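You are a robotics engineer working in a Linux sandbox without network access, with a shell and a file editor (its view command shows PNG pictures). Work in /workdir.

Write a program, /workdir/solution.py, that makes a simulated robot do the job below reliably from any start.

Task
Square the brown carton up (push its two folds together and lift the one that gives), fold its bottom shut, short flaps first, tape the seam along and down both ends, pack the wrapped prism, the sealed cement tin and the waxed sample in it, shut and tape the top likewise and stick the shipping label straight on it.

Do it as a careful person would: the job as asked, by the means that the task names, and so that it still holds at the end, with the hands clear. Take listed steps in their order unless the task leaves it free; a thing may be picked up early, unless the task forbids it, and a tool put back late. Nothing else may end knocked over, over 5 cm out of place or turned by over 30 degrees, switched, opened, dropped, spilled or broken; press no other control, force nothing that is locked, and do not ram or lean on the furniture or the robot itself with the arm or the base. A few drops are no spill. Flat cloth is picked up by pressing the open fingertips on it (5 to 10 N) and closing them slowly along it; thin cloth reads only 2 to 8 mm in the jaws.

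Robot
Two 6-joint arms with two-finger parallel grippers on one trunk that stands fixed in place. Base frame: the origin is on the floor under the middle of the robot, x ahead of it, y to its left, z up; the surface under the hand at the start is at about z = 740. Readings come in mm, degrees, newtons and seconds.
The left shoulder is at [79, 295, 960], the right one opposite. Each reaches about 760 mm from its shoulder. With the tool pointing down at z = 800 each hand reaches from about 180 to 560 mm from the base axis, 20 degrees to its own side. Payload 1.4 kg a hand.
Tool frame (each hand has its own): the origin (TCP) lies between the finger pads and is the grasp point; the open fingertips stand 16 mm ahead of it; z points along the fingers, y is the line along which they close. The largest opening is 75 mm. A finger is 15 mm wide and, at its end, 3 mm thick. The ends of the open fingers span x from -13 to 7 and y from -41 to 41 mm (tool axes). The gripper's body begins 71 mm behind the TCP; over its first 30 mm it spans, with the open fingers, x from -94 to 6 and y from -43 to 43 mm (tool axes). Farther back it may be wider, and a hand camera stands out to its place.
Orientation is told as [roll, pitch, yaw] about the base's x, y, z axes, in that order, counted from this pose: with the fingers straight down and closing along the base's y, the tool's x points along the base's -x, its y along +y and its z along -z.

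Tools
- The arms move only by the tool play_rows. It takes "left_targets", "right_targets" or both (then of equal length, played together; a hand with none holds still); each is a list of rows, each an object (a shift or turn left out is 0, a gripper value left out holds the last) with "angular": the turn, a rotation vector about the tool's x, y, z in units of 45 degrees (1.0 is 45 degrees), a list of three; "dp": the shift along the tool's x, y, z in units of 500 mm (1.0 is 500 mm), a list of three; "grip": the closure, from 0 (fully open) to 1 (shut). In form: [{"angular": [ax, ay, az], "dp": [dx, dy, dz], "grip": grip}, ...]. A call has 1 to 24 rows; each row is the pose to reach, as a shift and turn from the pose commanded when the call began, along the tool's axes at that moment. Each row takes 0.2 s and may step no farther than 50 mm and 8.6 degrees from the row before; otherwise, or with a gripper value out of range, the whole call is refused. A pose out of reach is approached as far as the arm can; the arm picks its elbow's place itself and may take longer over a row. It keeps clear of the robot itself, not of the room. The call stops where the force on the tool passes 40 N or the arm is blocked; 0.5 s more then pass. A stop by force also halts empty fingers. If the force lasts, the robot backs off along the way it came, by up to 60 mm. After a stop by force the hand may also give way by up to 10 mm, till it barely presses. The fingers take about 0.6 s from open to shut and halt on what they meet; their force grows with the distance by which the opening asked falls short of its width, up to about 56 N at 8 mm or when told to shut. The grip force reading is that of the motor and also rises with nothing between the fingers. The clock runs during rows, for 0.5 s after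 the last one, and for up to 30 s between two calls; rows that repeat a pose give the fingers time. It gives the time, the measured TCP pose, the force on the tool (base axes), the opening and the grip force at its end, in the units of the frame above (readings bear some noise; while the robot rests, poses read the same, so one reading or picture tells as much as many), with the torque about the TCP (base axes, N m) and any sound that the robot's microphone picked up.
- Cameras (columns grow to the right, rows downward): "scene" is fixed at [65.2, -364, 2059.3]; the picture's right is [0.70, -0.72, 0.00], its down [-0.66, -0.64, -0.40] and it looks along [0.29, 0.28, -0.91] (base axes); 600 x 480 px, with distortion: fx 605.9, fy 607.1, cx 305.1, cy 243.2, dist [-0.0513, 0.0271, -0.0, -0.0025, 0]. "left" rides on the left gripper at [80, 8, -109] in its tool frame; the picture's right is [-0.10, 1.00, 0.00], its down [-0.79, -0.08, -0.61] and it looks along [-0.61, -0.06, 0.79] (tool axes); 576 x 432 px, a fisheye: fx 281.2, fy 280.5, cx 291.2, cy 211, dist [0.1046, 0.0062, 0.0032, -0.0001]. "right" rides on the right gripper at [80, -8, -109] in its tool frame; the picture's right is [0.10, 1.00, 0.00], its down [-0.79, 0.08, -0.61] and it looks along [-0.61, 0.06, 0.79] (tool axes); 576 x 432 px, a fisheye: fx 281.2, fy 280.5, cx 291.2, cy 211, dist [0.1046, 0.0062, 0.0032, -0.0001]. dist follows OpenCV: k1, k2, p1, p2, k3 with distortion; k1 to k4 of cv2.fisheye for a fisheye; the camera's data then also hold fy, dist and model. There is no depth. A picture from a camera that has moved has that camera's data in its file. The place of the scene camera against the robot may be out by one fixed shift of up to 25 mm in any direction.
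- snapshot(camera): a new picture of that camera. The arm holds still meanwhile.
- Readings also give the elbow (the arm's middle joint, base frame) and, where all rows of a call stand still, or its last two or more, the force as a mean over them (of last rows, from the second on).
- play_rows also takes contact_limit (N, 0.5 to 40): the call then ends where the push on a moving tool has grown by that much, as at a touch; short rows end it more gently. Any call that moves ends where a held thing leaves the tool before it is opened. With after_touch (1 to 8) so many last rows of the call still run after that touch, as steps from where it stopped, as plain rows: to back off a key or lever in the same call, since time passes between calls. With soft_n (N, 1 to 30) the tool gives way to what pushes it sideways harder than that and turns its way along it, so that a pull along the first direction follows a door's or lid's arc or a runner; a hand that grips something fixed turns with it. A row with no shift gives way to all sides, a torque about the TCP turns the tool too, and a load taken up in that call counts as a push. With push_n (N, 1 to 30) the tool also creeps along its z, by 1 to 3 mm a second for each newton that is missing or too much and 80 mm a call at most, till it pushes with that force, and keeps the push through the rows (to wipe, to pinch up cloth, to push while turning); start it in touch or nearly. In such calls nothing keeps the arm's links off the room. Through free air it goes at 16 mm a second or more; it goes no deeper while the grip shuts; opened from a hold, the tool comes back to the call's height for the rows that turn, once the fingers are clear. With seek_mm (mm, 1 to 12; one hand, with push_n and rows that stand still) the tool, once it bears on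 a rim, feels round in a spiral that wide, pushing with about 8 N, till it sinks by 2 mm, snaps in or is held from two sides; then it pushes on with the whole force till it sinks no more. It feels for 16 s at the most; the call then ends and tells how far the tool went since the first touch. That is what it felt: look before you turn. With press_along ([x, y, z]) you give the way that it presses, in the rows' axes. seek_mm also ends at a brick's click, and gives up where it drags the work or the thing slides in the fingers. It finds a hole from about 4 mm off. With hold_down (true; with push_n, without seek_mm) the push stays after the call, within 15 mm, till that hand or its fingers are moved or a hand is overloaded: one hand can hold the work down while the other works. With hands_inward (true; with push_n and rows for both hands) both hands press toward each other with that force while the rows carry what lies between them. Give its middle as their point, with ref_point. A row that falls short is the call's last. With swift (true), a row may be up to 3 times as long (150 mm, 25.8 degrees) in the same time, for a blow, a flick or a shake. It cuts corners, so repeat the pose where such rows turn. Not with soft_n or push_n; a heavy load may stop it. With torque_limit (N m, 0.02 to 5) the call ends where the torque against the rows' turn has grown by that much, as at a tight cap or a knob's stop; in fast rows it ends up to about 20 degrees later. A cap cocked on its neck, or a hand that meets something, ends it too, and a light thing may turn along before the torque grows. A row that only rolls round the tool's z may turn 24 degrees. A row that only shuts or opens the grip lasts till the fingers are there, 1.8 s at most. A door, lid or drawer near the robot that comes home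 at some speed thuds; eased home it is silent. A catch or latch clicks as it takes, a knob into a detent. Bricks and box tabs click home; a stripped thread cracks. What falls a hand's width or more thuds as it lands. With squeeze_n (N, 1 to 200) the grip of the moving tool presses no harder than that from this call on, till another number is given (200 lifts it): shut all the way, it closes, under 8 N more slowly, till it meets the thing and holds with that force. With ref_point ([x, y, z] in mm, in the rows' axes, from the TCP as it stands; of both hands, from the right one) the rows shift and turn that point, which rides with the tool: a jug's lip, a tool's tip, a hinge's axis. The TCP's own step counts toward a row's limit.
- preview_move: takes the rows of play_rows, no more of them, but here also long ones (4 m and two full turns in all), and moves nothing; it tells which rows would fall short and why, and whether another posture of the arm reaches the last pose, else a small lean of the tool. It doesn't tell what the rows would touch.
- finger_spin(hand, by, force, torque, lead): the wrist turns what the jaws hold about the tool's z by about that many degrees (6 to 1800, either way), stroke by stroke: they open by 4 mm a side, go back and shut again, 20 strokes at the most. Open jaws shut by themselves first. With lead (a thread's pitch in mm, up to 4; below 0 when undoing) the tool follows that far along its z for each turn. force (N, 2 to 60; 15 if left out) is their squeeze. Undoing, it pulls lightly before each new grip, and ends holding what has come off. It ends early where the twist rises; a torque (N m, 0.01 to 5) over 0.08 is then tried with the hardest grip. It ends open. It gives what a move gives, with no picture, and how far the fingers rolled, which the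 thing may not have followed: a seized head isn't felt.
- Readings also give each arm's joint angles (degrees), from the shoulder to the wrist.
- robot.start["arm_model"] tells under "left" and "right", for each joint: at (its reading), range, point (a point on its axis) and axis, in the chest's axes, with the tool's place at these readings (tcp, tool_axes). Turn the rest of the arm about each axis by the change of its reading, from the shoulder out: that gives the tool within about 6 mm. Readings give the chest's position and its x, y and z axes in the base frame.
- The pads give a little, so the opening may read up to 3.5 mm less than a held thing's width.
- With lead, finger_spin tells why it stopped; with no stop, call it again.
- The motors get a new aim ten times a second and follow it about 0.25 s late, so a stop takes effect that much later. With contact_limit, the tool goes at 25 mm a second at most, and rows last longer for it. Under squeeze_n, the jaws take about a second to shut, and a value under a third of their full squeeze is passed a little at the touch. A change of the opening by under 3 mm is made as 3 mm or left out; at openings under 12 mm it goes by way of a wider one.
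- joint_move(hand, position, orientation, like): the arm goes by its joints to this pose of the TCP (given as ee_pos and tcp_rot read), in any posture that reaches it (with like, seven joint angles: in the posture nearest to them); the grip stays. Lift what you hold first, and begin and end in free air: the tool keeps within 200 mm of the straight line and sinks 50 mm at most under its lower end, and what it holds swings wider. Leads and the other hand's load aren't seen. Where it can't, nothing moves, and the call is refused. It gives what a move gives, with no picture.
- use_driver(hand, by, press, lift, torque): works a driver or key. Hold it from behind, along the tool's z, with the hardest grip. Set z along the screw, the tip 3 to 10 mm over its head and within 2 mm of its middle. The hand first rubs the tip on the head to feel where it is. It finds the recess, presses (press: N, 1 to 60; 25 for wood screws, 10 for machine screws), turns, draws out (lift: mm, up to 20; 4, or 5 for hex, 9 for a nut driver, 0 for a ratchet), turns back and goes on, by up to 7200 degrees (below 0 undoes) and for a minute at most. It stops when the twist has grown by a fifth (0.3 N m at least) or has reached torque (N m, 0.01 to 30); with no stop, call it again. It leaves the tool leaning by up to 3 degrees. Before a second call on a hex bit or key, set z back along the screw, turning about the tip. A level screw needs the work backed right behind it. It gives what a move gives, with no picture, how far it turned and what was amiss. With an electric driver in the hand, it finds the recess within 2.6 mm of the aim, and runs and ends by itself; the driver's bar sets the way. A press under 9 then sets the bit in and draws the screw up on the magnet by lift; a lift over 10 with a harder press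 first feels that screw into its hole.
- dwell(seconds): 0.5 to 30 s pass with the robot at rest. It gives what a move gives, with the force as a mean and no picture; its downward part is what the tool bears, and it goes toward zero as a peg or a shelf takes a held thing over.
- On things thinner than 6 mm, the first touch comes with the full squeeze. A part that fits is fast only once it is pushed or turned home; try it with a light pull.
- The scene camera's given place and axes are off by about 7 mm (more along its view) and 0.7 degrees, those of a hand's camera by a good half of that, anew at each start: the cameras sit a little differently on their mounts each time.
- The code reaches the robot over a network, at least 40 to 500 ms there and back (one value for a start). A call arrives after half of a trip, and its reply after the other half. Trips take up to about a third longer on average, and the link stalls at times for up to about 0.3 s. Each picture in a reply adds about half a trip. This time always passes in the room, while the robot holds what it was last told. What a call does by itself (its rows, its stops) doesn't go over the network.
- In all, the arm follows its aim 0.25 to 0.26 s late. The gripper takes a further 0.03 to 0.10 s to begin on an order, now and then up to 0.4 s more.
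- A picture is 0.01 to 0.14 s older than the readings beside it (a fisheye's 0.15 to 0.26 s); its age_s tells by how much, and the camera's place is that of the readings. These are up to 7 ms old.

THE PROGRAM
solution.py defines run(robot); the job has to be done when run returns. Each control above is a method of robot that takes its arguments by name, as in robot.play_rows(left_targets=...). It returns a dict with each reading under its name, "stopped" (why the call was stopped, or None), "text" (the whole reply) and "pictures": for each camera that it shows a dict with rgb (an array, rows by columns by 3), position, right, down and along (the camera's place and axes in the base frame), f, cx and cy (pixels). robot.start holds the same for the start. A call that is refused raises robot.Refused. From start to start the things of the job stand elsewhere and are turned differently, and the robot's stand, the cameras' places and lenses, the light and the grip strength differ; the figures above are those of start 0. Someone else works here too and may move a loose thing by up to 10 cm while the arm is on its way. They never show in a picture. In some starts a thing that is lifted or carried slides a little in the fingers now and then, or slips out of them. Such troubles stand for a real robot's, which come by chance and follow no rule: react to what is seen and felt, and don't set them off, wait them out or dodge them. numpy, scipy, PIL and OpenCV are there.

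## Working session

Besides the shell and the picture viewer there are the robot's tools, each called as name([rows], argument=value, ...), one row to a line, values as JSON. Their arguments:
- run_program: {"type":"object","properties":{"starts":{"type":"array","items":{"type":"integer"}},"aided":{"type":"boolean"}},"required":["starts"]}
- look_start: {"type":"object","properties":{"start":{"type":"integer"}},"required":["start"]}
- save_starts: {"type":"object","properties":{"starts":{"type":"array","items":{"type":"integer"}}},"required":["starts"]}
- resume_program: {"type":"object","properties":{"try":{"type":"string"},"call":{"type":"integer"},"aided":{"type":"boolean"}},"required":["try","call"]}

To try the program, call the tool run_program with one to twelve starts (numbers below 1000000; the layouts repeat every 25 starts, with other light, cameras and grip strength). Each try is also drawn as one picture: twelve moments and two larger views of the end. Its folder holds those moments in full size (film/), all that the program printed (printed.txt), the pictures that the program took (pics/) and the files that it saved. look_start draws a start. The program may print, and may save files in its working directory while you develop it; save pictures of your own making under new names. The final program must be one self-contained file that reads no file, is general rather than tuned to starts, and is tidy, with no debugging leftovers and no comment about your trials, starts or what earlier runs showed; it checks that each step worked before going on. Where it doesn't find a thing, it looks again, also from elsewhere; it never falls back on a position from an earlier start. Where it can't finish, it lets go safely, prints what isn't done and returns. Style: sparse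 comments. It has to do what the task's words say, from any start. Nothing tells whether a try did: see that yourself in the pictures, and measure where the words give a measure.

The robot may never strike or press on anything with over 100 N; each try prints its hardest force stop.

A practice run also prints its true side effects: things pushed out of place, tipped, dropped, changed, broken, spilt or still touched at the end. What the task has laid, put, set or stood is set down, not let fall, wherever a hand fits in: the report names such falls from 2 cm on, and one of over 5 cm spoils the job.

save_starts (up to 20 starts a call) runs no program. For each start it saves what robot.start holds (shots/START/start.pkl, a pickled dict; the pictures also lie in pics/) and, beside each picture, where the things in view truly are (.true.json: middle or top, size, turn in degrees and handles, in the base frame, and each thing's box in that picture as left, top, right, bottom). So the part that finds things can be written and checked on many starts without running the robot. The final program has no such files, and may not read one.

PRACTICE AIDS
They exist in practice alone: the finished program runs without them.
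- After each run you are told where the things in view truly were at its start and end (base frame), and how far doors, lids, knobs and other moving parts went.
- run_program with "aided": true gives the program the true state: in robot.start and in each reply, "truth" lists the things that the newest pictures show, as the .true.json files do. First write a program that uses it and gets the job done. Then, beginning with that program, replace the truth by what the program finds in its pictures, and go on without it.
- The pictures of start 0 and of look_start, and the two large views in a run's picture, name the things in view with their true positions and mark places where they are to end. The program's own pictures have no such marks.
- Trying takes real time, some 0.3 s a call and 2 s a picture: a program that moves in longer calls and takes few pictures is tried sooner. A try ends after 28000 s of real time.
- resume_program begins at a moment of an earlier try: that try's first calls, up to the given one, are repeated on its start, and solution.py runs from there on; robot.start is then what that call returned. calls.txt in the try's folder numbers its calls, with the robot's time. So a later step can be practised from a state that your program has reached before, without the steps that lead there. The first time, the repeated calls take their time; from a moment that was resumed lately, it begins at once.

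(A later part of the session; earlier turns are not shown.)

run_program(starts=[28,53], aided=true)

```text
start 28: the program ran to its end; ended at 165 s after 71 calls; force stops 0; side effects: ship carton back is still touched; picture: runs/036_start28/film.png
truly, at the start (base frame, mm): brown carton middle [462.0, -30.0, 742.0], turned -95.0 degrees; wrapped prism middle [276.0, 168.0, 760.0], turned 108.0 degrees; brown carton inside top [418.0, -26.0, 818.0], turned -95.0 degrees; sealed cement tin middle [375.0, 173.0, 760.0], turned 152.0 degrees; waxed sample middle [329.0, 332.0, 760.0], turned 135.0 degrees; shipping label middle [459.0, 256.0, 815.0], turned -72.0 degrees; brown carton front bottom flap middle [373.0, -22.0, 742.0], turned to 0.0 degrees (shut 90.0, open 0.0); brown carton left bottom flap middle [381.0, 13.0, 748.0], turned to 0.0 degrees (shut 90.0, open 0.0); brown carton back bottom flap middle [359.0, -171.0, 751.0], turned to 0.0 degrees (shut 90.0, open 0.0); label feeder middle [484.0, 264.0, 777.0], turned -72.0 degrees; brown carton left wall middle [465.0, 5.0, 748.0], turned to 2.0 degrees (shut 90.0, open 0.0); brown carton back wall middle [448.0, -180.0, 751.0], turned to 178.0 degrees (shut 90.0, open 0.0); brown carton left top flap middle [550.0, -4.0, 748.0], turned to 0.0 degrees (shut 90.0, open 0.0); brown carton front top flap middle [550.0, -39.0, 742.0], turned to 0.0 degrees (shut 90.0, open 0.0); brown carton back top flap middle [536.0, -188.0, 751.0], turned to 0.0 degrees (shut 90.0, open 0.0)
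truly, at the end (base frame, mm): brown carton middle [457.0, 7.0, 742.0], turned -81.0 degrees; wrapped prism middle [276.0, 168.0, 760.0], turned 108.0 degrees; brown carton inside top [413.0, 0.0, 818.0], turned -81.0 degrees; sealed cement tin middle [375.0, 173.0, 760.0], turned 152.0 degrees; shipping label middle [459.0, 256.0, 815.0], turned -72.0 degrees; brown carton back wall middle [462.0, -24.0, 892.0], turned to 102.3 degrees (shut 90.0, open 0.0); brown carton back bottom flap middle [374.0, -38.0, 892.0], turned to 0.1 degrees (shut 90.0, open 0.0); brown carton left wall middle [443.0, 102.0, 817.0], turned to 77.7 degrees (shut 90.0, open 0.0); brown carton back top flap middle [550.0, -11.0, 892.0], turned to 0.2 degrees (shut 90.0, open 0.0); brown carton left bottom flap middle [359.0, 88.0, 817.0], turned to 1.8 degrees (shut 90.0, open 0.0); brown carton right wall middle [476.0, -119.0, 817.0], turned to 77.7 degrees (shut 90.0, open 0.0); brown carton left top flap middle [527.0, 114.0, 817.0], turned to 0.9 degrees (shut 90.0, open 0.0); brown carton right bottom flap middle [392.0, -132.0, 816.0], turned to 0.0 degrees (shut 90.0, open 0.0); brown carton front bottom flap middle [369.0, -6.0, 742.0], turned to 0.8 degrees (shut 90.0, open 0.0); brown carton right top flap middle [560.0, -106.0, 816.0], turned to -0.0 degrees (shut 90.0, open 0.0); brown carton front top flap middle [545.0, 20.0, 743.0], turned to 1.2 degrees (shut 90.0, open 0.0)
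truly, parts that move: brown carton front bottom flap turns from 90 (shut) to 0 (open) degrees: 0 at the start, 0 to 0.8 on the way, 0.8 at the end; brown carton left bottom flap turns from 90 (shut) to 0 (open) degrees: 0 at the start, 0 to 1.8 on the way, 1.8 at the end; brown carton back bottom flap turns from 90 (shut) to 0 (open) degrees: 0 at the start, 0 to 0.1 on the way, 0.1 at the end; brown carton left wall turns from 90 (shut) to 0 (open) degrees: 2 at the start, 2 to 101.1 on the way, 77.7 at the end; brown carton back wall turns from 90 (shut) to 0 (open) degrees: 178 at the start, 45 to 178 on the way, 102.3 at the end; brown carton left top flap turns from 90 (shut) to 0 (open) degrees: 0 at the start, 0 to 2.8 on the way, 0.9 at the end; brown carton front top flap turns from 90 (shut) to 0 (open) degrees: 0 at the start, 0 to 1.2 on the way, 1.2 at the end; brown carton back top flap turns from 90 (shut) to 0 (open) degrees: 0 at the start, 0 to 0.2 on the way, 0.2 at the end

start 53: the program ran to its end; ended at 159 s after 70 calls; force stops 0; side effects: ship carton back is still touched; picture: runs/036_start53/film.png
truly, at the start (base frame, mm): brown carton middle [462.0, -30.0, 742.0], turned -95.0 degrees; wrapped prism middle [276.0, 168.0, 760.0], turned 108.0 degrees; brown carton inside top [418.0, -26.0, 818.0], turned -95.0 degrees; sealed cement tin middle [375.0, 173.0, 760.0], turned 152.0 degrees; waxed sample middle [329.0, 332.0, 760.0], turned 135.0 degrees; shipping label middle [459.0, 256.0, 815.0], turned -72.0 degrees; label feeder middle [484.0, 264.0, 777.0], turned -72.0 degrees; brown carton left bottom flap middle [381.0, 13.0, 748.0], turned to 0.0 degrees (shut 90.0, open 0.0); brown carton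 front bottom flap middle [373.0, -22.0, 742.0], turned to 0.0 degrees (shut 90.0, open 0.0); brown carton back bottom flap middle [359.0, -171.0, 751.0], turned to 0.0 degrees (shut 90.0, open 0.0); brown carton left wall middle [465.0, 5.0, 748.0], turned to 2.0 degrees (shut 90.0, open 0.0); brown carton back wall middle [448.0, -180.0, 751.0], turned to 178.0 degrees (shut 90.0, open 0.0); brown carton right wall middle [444.0, -215.0, 744.0], turned to 2.0 degrees (shut 90.0, open 0.0); brown carton left top flap middle [550.0, -4.0, 748.0], turned to 0.0 degrees (shut 90.0, open 0.0); brown carton front top flap middle [550.0, -39.0, 742.0], turned to 0.0 degrees (shut 90.0, open 0.0); brown carton back top flap middle [536.0, -188.0, 751.0], turned to 0.0 degrees (shut 90.0, open 0.0)
truly, at the end (base frame, mm): brown carton middle [443.0, 6.0, 742.0], turned -81.0 degrees; wrapped prism middle [276.0, 168.0, 760.0], turned 108.0 degrees; brown carton inside top [399.0, -1.0, 818.0], turned -81.0 degrees; sealed cement tin middle [375.0, 174.0, 760.0], turned 152.0 degrees; waxed sample middle [329.0, 332.0, 760.0], turned 135.0 degrees; shipping label middle [459.0, 256.0, 815.0], turned -72.0 degrees; brown carton back wall middle [451.0, -40.0, 888.0], turned to 108.4 degrees (shut 90.0, open 0.0); brown carton back bottom flap middle [363.0, -54.0, 888.0], turned to 0.1 degrees (shut 90.0, open 0.0); brown carton left wall middle [429.0, 93.0, 815.0], turned to 71.6 degrees (shut 90.0, open 0.0); brown carton back top flap middle [538.0, -26.0, 887.0], turned to 0.9 degrees (shut 90.0, open 0.0); brown carton left bottom flap middle [346.0, 78.0, 815.0], turned to 3.6 degrees (shut 90.0, open 0.0); brown carton left top flap middle [513.0, 107.0, 815.0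], turned to -0.0 degrees (shut 90.0, open 0.0); brown carton right wall middle [465.0, -127.0, 814.0], turned to 71.6 degrees (shut 90.0, open 0.0); brown carton right bottom flap middle [381.0, -141.0, 814.0], turned to 0.0 degrees (shut 90.0, open 0.0); brown carton right top flap middle [549.0, -114.0, 814.0], turned to -0.0 degrees (shut 90.0, open 0.0); brown carton front bottom flap middle [356.0, -8.0, 742.0], turned to 0.8 degrees (shut 90.0, open 0.0)
truly, parts that move: brown carton left bottom flap turns from 90 (shut) to 0 (open) degrees: 0 at the start, 0 to 3.6 on the way, 3.6 at the end; brown carton front bottom flap turns from 90 (shut) to 0 (open) degrees: 0 at the start, 0 to 1.3 on the way, 0.8 at the end; brown carton back bottom flap turns from 90 (shut) to 0 (open) degrees: 0 at the start, 0 to 0.1 on the way, 0.1 at the end; brown carton left wall turns from 90 (shut) to 0 (open) degrees: 2 at the start, 2 to 101 on the way, 71.6 at the end; brown carton back wall turns from 90 (shut) to 0 (open) degrees: 178 at the start, 45 to 178 on the way, 108.4 at the end; brown carton right wall turns from 90 (shut) to 0 (open) degrees: 2 at the start, 2 to 135 on the way, 71.6 at the end; brown carton left top flap turns from 90 (shut) to 0 (open) degrees: 0 at the start, 0 to 2.9 on the way, -0 at the end; brown carton front top flap turns from 90 (shut) to 0 (open) degrees: 0 at the start, 0 to 1 on the way, 1 at the end
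```

```bash
cd /workdir && for r in runs/036*; do tail -n +4 $r/log.txt | cut -c1-150; done
```

```text
opened at 18
box [471.   39.1 796.6] yaw -95.8 spin -89.9 tip 0.4 th 135.0
box [464.3 -26.3 818.5] yaw -95.4 spin -90.0 tip -0.2 th 85.2
MARK over 63
hold left 2.2 ([0.69, -0.62, -0.36], array([-11.4,   1.1,  13.2]))
hold right 0.4 ([0.62, 0.76, -0.18], array([ 6.6, -0.6, -8.7]))
box [460.8 -17.4 815. ] yaw -81.3 spin -90.1 tip -0.4 th 71.8
box [459.3  -8.6 816.8] yaw -81.4 spin -90.1 tip -0.1 th 77.7
MARK stand 71
opened at 18
box [471.   42.1 796.6] yaw -95.5 spin -90.1 tip 0.4 th 135.0
box [464.3 -29.4 818.5] yaw -95.6 spin -89.9 tip -0.1 th 85.4
MARK over 62
hold left 2.6 ([0.69, -0.63, -0.36], array([-11.4,   1.1,  13.2]))
hold right 0.5 ([0.63, 0.76, -0.18], array([ 6.6, -0.6, -8.6]))
box [448.2 -21.4 815.8] yaw -82.1 spin -90.0 tip -0.2 th 74.0
box [446.9 -17.  814.7] yaw -80.7 spin -90.2 tip -0.1 th 71.6
MARK stand 70
```

```bash
cd /workdir && ls
```

```text
__pycache__
crop.py
dev.py
exp
mk.sh
mont.py
pics
runs
shots
show.sh
solution.py
src
start0
v
```

```bash
cd /workdir && wc -l src/*.py exp/lib.py dev.py && cat src/10_geom.py src/40_rig.py
```

```text
  188 src/10_geom.py
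   66 src/20_cam.py
   79 src/30_space.py
  341 src/40_rig.py
   47 src/45_choice.py
  166 src/50_sight.py
   96 src/60_work.py
  138 exp/lib.py
   37 dev.py
 1158 total
import functools
import math

import cv2
import numpy as np
from scipy.optimize import least_squares
from scipy.spatial.transform import Rotation

HANDS = ("left", "right")
SIDE = {"left": -1.0, "right": 1.0}
TABLE = 740.0
UP = np.array([0.0, 0.0, 1.0])
DOWN_AXES = np.diag([-1.0, 1.0, -1.0])
LEVEL_AXES = np.array([[0.0, 0, 1], [0, 1, 0], [-1, 0, 0]])
JOINT_LOW = np.array([-148.0, -88, 15, -88, 2, -118])
JOINT_HIGH = np.array([173.0, 118, 175, 88, 178, 118])
UPPER_ARM, FOREARM, FORE_BEND = 264.0, math.hypot(245, 60), math.degrees(math.atan2(60, 245))
WRIST_LINK = 74.0
TCP_FROM_WRIST = np.array([44.0, 0.0, 166.3])


def vec(*a):
    return np.array(a, float)


def unit(v):
    v = np.asarray(v, float)
    return v / np.linalg.norm(v)


def norm(v):
    return float(np.linalg.norm(v))


def sind(a):
    return math.sin(math.radians(a))


def cosd(a):
    return math.cos(math.radians(a))


def atan2d(y, x):
    return math.degrees(math.atan2(y, x))


def wrap(a, period=360.0):
    return (a + period / 2) % period - period / 2


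def rx(a):
    c, s = cosd(a), sind(a)
    return np.array([[1, 0, 0], [0, c, -s], [0, s, c]])


def ry(a):
    c, s = cosd(a), sind(a)
    return np.array([[c, 0, s], [0, 1, 0], [-s, 0, c]])


def rz(a):
    c, s = cosd(a), sind(a)
    return np.array([[c, -s, 0], [s, c, 0], [0, 0, 1]])


def rotvec(r):
    return cv2.Rodrigues(np.radians(np.asarray(r, float)))[0]


def rotlog(R):
    return Rotation.from_matrix(R).as_rotvec(degrees=True)


def pose(p=(0, 0, 0), R=None):
    T = np.eye(4)
    T[:3, 3] = p
    if R is not None:
        T[:3, :3] = R
    return T


def inv(T):
    return pose(-T[:3, :3].T @ T[:3, 3], T[:3, :3].T)


def apply(T, pts):
    return np.asarray(pts, float) @ T[:3, :3].T + T[:3, 3]


def shifted(T, d):
    return pose(T[:3, 3] + d, T[:3, :3])


def turned(T, R, about):
    about = np.asarray(about, float)
    return pose(about + R @ (T[:3, 3] - about), R @ T[:3, :3])


def axes(z, x=None, y=None):
    """Rotation whose z is given and whose x (or y) lies nearest to the given one."""
    z = unit(z)
    if x is None:
        x = np.cross(y, z)
    x = unit(np.asarray(x, float) - z * np.dot(x, z))
    return np.column_stack([x, np.cross(z, x), z])


def place(point, R, at=(0, 0, 0)):
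    """Pose with axes R that brings its own point `at` to `point`."""
    return pose(np.asarray(point, float) - R @ np.asarray(at, float), R)


def blend(A, B, t):
    R = A[:3, :3] @ rotvec(t * rotlog(A[:3, :3].T @ B[:3, :3]))
    return pose(A[:3, 3] + t * (B[:3, 3] - A[:3, 3]), R)


def gap(A, B):
    return norm(A[:3, 3] - B[:3, 3]), norm(rotlog(A[:3, :3].T @ B[:3, :3]))


def arm_base(hand):
    return vec(60, -300 * SIDE[hand], 960)


def arm_chain(hand, q):
    """Shoulder, elbow, wrist pitch point, wrist centre and the TCP's pose."""
    s = SIDE[hand]
    Y = rz(s * q[0])
    shoulder = arm_base(hand) + Y @ vec(20, 0, 0)
    elbow = shoulder + Y @ ry(q[1]) @ vec(0, 0, UPPER_ARM)
    pitch = elbow + Y @ ry(q[1] + q[2] - 90) @ vec(245, 0, 60)
    P = Y @ ry(q[1] + q[2] + q[3] - 90)
    wrist = pitch + P[:, 0] * WRIST_LINK
    R = P @ rz(-s * (q[4] - 90)) @ rx(s * q[5]) @ LEVEL_AXES
    return shoulder, elbow, pitch, wrist, pose(wrist + R @ TCP_FROM_WRIST, R)


def fk(hand, q):
    return arm_chain(hand, q)[4]


def ik(hand, T):
    """Joint angles for a pose, and the degrees to spare at the nearest limit (below 0: out of reach)."""
    s = SIDE[hand]
    R = T[:3, :3]
    w = T[:3, 3] - R @ TCP_FROM_WRIST - arm_base(hand)
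    yaw = atan2d(w[1], w[0])
    M = rz(-yaw) @ R @ LEVEL_AXES.T
    swing = math.degrees(math.asin(max(-1.0, min(1.0, M[1, 0]))))
    pitch = wrap(atan2d(-M[2, 0], M[0, 0]) - 45) + 45
    roll = atan2d(-M[1, 2], M[1, 1])
    r = math.hypot(w[0], w[1]) - 20 - WRIST_LINK * cosd(pitch)
    z = w[2] + WRIST_LINK * sind(pitch)
    d = math.hypot(r, z)
    c = (d * d - UPPER_ARM ** 2 - FOREARM ** 2) / (2 * UPPER_ARM * FOREARM)
    bend = math.degrees(math.acos(max(-1.0, min(1.0, c))))
    lean = atan2d(r, z) - atan2d(FOREARM * sind(bend), UPPER_ARM + FOREARM * cosd(bend))
    elbow = bend + FORE_BEND
    q = vec(s * yaw, lean, elbow, pitch + 90 - lean - elbow, 90 - s * swing, s * roll)
    spare = min((q - JOINT_LOW).min(), (JOINT_HIGH - q).min())
    if c > 1:
        spare = min(spare, UPPER_ARM + FOREARM - d - 1)
    return q, spare


def read_pose(reply, hand):
    r = reply[hand + "_tcp_rot"]
    return pose(reply[hand + "_ee_pos"], rz(r[2]) @ ry(r[1]) @ rx(r[0]) @ DOWN_AXES)


def read_joints(reply, hand):
    return np.delete(np.array(reply[hand + "_joint angles"], float), 2)


def told_angles(R):
    return Rotation.from_matrix(R @ DOWN_AXES).as_euler("xyz", degrees=True)


def jacobian(hand, q):
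    """Motion of the TCP (m, rad) for a radian of each joint."""
    shoulder, elbow, pitch, wrist, T = arm_chain(hand, q)
    s = SIDE[hand]
    across = rz(s * q[0])[:, 1]
    over = np.cross(wrist - pitch, across) / WRIST_LINK
    points = np.array([arm_base(hand), shoulder, elbow, pitch, wrist, wrist])
    turns = np.array([s * UP, across, across, across, -s * over, s * T[:3, 2]])
    return np.vstack([np.cross(turns, T[:3, 3] - points).T / 1000, turns.T])


class Trouble(Exception):
    pass


# Per joint: how far friction holds it behind its command, its droop, its play (degrees), its stiffness (N m / rad).
FRICTION = vec(0.38, 1.05, 0.95, 1.28, 1.12, 0.87)
DROOP = vec(0, 0.22, 0.2, 0.05, 0, 0)
PLAY = vec(0.17, 0.06, 0.03, 0.05, 0.08, 0.08)
STIFFNESS = vec(80, 80, 80, 10, 10, 10)
USUAL_POSTURE = vec(5, 15, 95, 70, 90, 0)
TRUNK = [Box(pose(), (-200, -400, 0), (125, 400, 900), "trunk"), Drum((-20, 0), 60, 1700, "mast")]
TABLE_TOP = Box(pose(), (0, -2000, 0), (2000, 2000, TABLE), "table")


def friction(q):
    return FRICTION + vec(0, 0.9 * sind(q[1]), 0, 0, 0, 0)


def between(A, B, mm=30.0, deg=5.0):
    d, a = gap(A, B)
    n = max(1, math.ceil(max(d / mm, a / deg)))
    return [blend(A, B, (k + 1) / n) for k in range(n)]


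def through(poses, mm=30.0, deg=5.0):
    return [T for A, B in zip(poses, poses[1:]) for T in between(A, B, mm, deg)]


class Arm:
    """State of one arm. Poses are true ones; `error` (joint offsets, base, camera mount) maps readings to them."""

    def __init__(self, hand, reply):
        self.hand = hand
        self.set_error(np.zeros(18))
        self.lean = np.zeros(6)
        self.read(reply)
        self.command = self.q.copy()
        self.aim = self.q.copy()
        self.sure = False
        self.load = None
        self.weight = None

    def set_error(self, error):
        self.error = error
        base = arm_base(self.hand)
        drift = (fk(self.hand, USUAL_POSTURE + error[:6]) - fk(self.hand, USUAL_POSTURE))[:3, 3]
        self.base = pose(base - drift + error[6:9], rotvec(error[9:12])) @ pose(-base)
        self.unbase = inv(self.base)
        self.mount = pose(error[12:15], rotvec(error[15:18]))

    def read(self, reply):
        h = self.hand
        self.told = read_pose(reply, h)
        self.q = read_joints(reply, h)
        finer = ik(h, self.told)[0]
        if np.abs(finer - self.q).max() < 0.4:
            self.q = finer
        self.force = np.array(reply.get(h + "_mean force", reply[h + "_force"]), float)
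        self.moment = np.array(reply[h + "_moment"], float)
        self.opening = reply[h + "_opening"]

    def at(self, q):
        return self.base @ fk(self.hand, q + self.error[:6])

    def solve(self, T):
        q, spare = ik(self.hand, self.unbase @ T)
        q = q - self.error[:6]
        return q, min(spare if q[2] < 20 else 99, (q - JOINT_LOW).min(), (JOINT_HIGH - q).min())

    @property
    def now(self):
        return self.at(self.q - PLAY * self.lean)

    @property
    def goal(self):
        return self.at(self.aim)

    def balls(self, q=None, opening=None, load=True):
        q = self.q if q is None else q
        tool = hand_balls(self.hand, round(self.opening if opening is None else opening))
        if load and self.load is not None:
            tool = np.vstack([tool, self.load])
        return np.vstack([moved(self.at(q), tool), moved(self.base, arm_balls(self.hand, q + self.error[:6]))])

    def bulk(self, q=None, opening=None):
        """A coarse cover, as an obstacle for the other arm."""
        q = self.q if q is None else q
        half = (self.opening if opening is None else opening) / 2
        fingers = np.array([(x, s * (half + y), z, r) for s in (-1, 1) for x, y, z, r in
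                            ((-4, 0, 4, 13), (-10, 4, -20, 19), (-12, 12, -50, 27), (-50, 8, -55, 27))])
        rest = self.balls(q, opening)
        return Balls(np.vstack([moved(self.at(q), fingers), rest[rest[:, 3] > 0]]), self.hand + " arm")


class Rig:
    def __init__(self, robot):
        self.robot = robot
        self.arm = {h: Arm(h, robot.start) for h in HANDS}
        self.scene_error = pose()
        self.rng = np.random.default_rng(0)

    def call(self, name, **args):
        reply = getattr(self.robot, name)(**args)
        dev_reply(self, name, reply)  # dev
        if "left_ee_pos" in reply:
            for arm in self.arm.values():
                arm.read(reply)
        return reply

    def other(self, hand):
        return self.arm["left" if hand == "right" else "right"]

    def look(self, camera):
        view = View(self.call("snapshot", camera=camera)["pictures"][camera])
        view.camera = camera
        view.joints = {h: a.q - PLAY * a.lean for h, a in self.arm.items()}
        view.openings = {h: a.opening for h, a in self.arm.items()}
        if camera in HANDS:
            view.mount = inv(self.arm[camera].told) @ view.told
        self.aim_view(view)
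        dev_view(self, view)  # dev
        return view

    def aim_view(self, view):
        if view.camera in HANDS:
            arm = self.arm[view.camera]
            view.T = arm.at(view.joints[view.camera]) @ view.mount @ arm.mount
        else:
            view.T = view.told @ self.scene_error

    def resync(self, hand):
        """Makes the commanded pose known again; needs free air."""
        arm = self.arm[hand]
        if arm.sure:
            return
        q = np.clip(arm.q, JOINT_LOW + 1, JOINT_HIGH - 1)
        T = fk(hand, q)
        try:
            self.call("joint_move", hand=hand, position=T[:3, 3].tolist(),
                      orientation=told_angles(T[:3, :3]).tolist(), like=np.insert(q, 2, 0).tolist())
        except self.robot.Refused as why:
            log("resync refused", why); DEV["n"] += 1  # dev
            return
        arm.command, arm.aim, arm.lean, arm.sure = q, arm.q.copy(), np.zeros(6), True

    def commands(self, arm, joints, pushes, lean):
        """Commands that lead the joints by their friction and by the give under load."""
        out, last = [], arm.aim
        for q, push in zip(joints, pushes):
            lean = np.clip(lean + (q - last) / 0.15, -1, 1)
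            last = q
            wrench = np.zeros(6)
            wrench[:len(push)] = push
            if arm.weight is not None:
                lift = UP * arm.weight[0]
                wrench += np.r_[lift, np.cross(fk(arm.hand, q)[:3, :3] @ arm.weight[1] / 1000, lift)]
            give = np.degrees(jacobian(arm.hand, q).T @ wrench / STIFFNESS) if wrench.any() else 0.0
            out.append((np.clip(q + lean * friction(q) - DROOP + give, JOINT_LOW + 0.5, JOINT_HIGH - 0.5), q, lean))
        return out

    def run(self, paths, grip=None, push=None, rest=1, **options):
        """Plays poses (or joint angles) for one or both hands. Returns why it stopped, or None."""
        count = max(len(p) for p in paths.values()) + rest

        def padded(items):
            return list(items) + [items[-1]] * (count - len(items))

        plans, grips = {}, {}
        for h, path in paths.items():
            arm = self.arm[h]
            joints = [np.clip(p if np.ndim(p) == 1 else arm.solve(p)[0], JOINT_LOW, JOINT_HIGH) for p in path]
            dev_reach(arm, path)  # dev
            force = (push or {}).get(h, np.zeros(3))
            plans[h] = self.commands(arm, padded(joints), padded(force if isinstance(force, list) else [force]), arm.lean)
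            value = (grip or {}).get(h)
            grips[h] = padded(value if isinstance(value, list) else [value])
        steps, last = [], {h: self.arm[h].command for h in paths}
        for k in range(count):
            gaps = [gap(fk(h, last[h]), fk(h, plans[h][k][0])) for h in paths]
            n = max(1, math.ceil(max(max(d / 46, a / 7.9) for d, a in gaps)))
            for i in range(1, n + 1):
                steps.append({h: (last[h] + (plans[h][k][0] - last[h]) * i / n, *plans[h][k][1:], grips[h][k])
                              for h in paths})
            last = {h: plans[h][k][0] for h in paths}
        size = math.ceil(len(steps) / math.ceil(len(steps) / 24))
        for first in range(0, len(steps), size):
            stopped = self.play(steps[first:first + size], options)
            if stopped:
                return stopped
        return None

    def play(self, steps, options):
        args = {}
        for h in steps[0]:
            origin, rows = inv(fk(h, self.arm[h].command)), []
            for step in steps:
                D = origin @ fk(h, step[h][0])
                rows.append({"dp": (D[:3, 3] / 500).tolist(), "angular": (rotlog(D[:3, :3]) / 45).tolist()})
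                if step[h][3] is not None:
                    rows[-1]["grip"] = float(step[h][3])
            args[h + "_targets"] = rows
        reply = self.call("play_rows", **args, **options)
        for h in steps[0]:
            arm = self.arm[h]
            if reply["stopped"]:
                track = [arm.command] + [step[h][0] for step in steps]
                track = [a + (b - a) * t for a, b in zip(track, track[1:]) for t in np.linspace(0, 1, 9)]
                arm.command = min(track, key=lambda q: norm(fk(h, q)[:3, 3] - arm.told[:3, 3]))
                arm.aim, arm.lean, arm.sure = arm.q.copy(), np.zeros(6), False
            else:
                arm.command, arm.aim, arm.lean = steps[-1][h][:3]
        dev_moved(self, list(steps[0]), reply)  # dev
        return reply["stopped"]

    def go(self, hand, *poses, mm=30.0, deg=5.0, grip=None, push=None, **options):
        path = through([self.arm[hand].goal, *poses], mm, deg)
        return self.run({hand: path}, {hand: grip}, None if push is None else {hand: push}, **options)

    def go_both(self, left, right, mm=30.0, deg=5.0, **options):
        ends = {"left": left, "right": right}
        n = max(len(between(self.arm[h].goal, ends[h], mm, deg)) for h in HANDS)
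        return self.run({h: [blend(self.arm[h].goal, ends[h], (k + 1) / n) for k in range(n)] for h in HANDS}, **options)

    def trim(self, *hands, within=3.5, tries=2):
        """Nudges the joints that friction has left off their aim."""
        for _ in range(tries):
            step = {}
            for arm in (self.arm[h] for h in hands):
                if gap(arm.now, arm.goal)[0] > within:
                    miss, lead = arm.aim - arm.q + PLAY * arm.lean, arm.command - arm.q
                    way, off = np.sign(miss), np.abs(miss) > np.where(miss * arm.lean > 0, 0.1, 0.35)
                    command = arm.q + miss + way * np.maximum(way * lead, 0.85 * friction(arm.q) - way * DROOP)
                    step[arm.hand] = (np.where(off, command, arm.command), arm.aim, np.where(off, way, arm.lean), None)
            if not step:
                return
            self.play([step] * 2, {})

    def grip(self, hand, opening, squeeze=None, push=None):
        options = {} if squeeze is None else {"squeeze_n": squeeze}
        return self.run({hand: [self.arm[hand].aim]}, {hand: 1 - opening / 75}, push and {hand: vec(*push)}, 2, **options)

    def plan(self, hand, end, things, margin=20.0, opening=None):
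        """A way for the joints from the present aim to `end` that keeps clear of the things."""
        arm = self.arm[hand]
        things = list(things) + TRUNK + [TABLE_TOP, self.other(hand).bulk()]
        ends = [arm.aim, end]

        def rooms(q):
            balls = arm.balls(q, opening)
            return np.array([room(balls, [t]) for t in things])

        tips = [arm.at(q) for q in ends]
        slack = [np.minimum(rooms(q) - 1.5, margin) for q in ends]

        def free(q):
            T = arm.at(q)
            need = np.full(len(things), margin)
            for tip, near in zip(tips, slack):
                need = np.minimum(need, near + 0.25 * norm(T[:3, 3] - tip[:3, 3]))
            return self.unfolded(hand, q) and (rooms(q) >= need).all()

        def clear(a, b):
            n = math.ceil(reach_of(b - a) / 14)
            order = sorted(range(1, n + 1), key=lambda k: -(k & -k))
            return all(free(a + (b - a) * k / n) for k in order)

        if clear(*ends):
            return ends
        trees = [[(ends[0], None)], [(ends[1], None)]]
        low = np.maximum(np.minimum(*ends) - vec(30, 45, 40, 45, 35, 35), JOINT_LOW + 3)
        high = np.minimum(np.maximum(*ends) + vec(25, 15, 35, 35, 35, 35), JOINT_HIGH - 3)

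        def grow(tree, target, limit):
            node = min(tree, key=lambda n: reach_of(n[0] - target))
            for _ in range(limit):
                far = reach_of(target - node[0])
                q = target if far < 60 else node[0] + (target - node[0]) * 60 / far
                if not clear(node[0], q):
                    break
                node = (q, node)
                tree.append(node)
                if far < 60:
                    return node, True
            return node, False

        for turn in range(900):
            side = turn % 2
            target = self.rng.uniform(low, high)
            if turn < 8:
                T = tips[side]
                target, spare = arm.solve(shifted(T, [UP * 90, -T[:3, 2] * 90, UP * 160, UP * 70 - T[:3, 2] * 110][turn // 2]))
                if spare < 1:
                    continue
            a, _ = grow(trees[side], target, 4)
            b, met = grow(trees[1 - side], a[0], 40)
            if met:
                break
        else:
            return None
        halves = []
        for node in ((a, b) if side == 0 else (b, a)):
            halves.append([])
            while node is not None:
                halves[-1].append(node[0])
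                node = node[1]
        way = halves[0][::-1] + halves[1][1:]
        for _ in range(40):
            i, j = sorted(self.rng.integers(0, len(way), 2))
            if j > i + 1 and clear(way[i], way[j]):
                way[i + 1:j] = []
        return way

    @staticmethod
    def unfolded(hand, q):
        """Whether the hand and its camera stay clear of their own arm."""
        shoulder, elbow, pitch, _, T = arm_chain(hand, q)
        links = np.array([a + (b - a) * t for a, b in ((shoulder - UP * 60, elbow), (elbow, pitch)) for t in (0, 0.2, 0.4, 0.6, 0.8)])
        ends = apply(T, [CAMERA_AT[hand], TIP])
        return np.linalg.norm(links[:, None] - ends, axis=-1).min() > 105

    def travel(self, hand, target, things, margin=20.0, opening=None, speed=1.0, rest=1):
        arm = self.arm[hand]
        end = target if np.ndim(target) == 1 else arm.solve(target)[0]
        widest = max(arm.opening, opening or 0)
        way = self.plan(hand, end, things, margin, widest) or self.plan(hand, end, things, margin / 3, widest)
        if way is None:
            raise Trouble(f"no free way for the {hand} hand")
        path = []
        for a, b in zip(way, way[1:]):
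            d, turn = np.sum([gap(fk(hand, a + (b - a) * t), fk(hand, a + (b - a) * (t + 0.25))) for t in (0, 0.25, 0.5, 0.75)], 0)
            n = max(1, math.ceil(max(d / 40, turn / 7, np.abs(b - a).max() / 8) / speed))
            path += [a + (b - a) * (k + 1) / n for k in range(n)] + [b]
        grip = None if opening is None else {hand: 1 - opening / 75}
        return self.run({hand: path[:-1]}, grip, rest=rest)


def reach_of(dq):
    """Roughly how far (mm) a change of the joints moves the hand."""
    return norm(dq * vec(9, 9, 7, 4.5, 3.3, 2.2))
```

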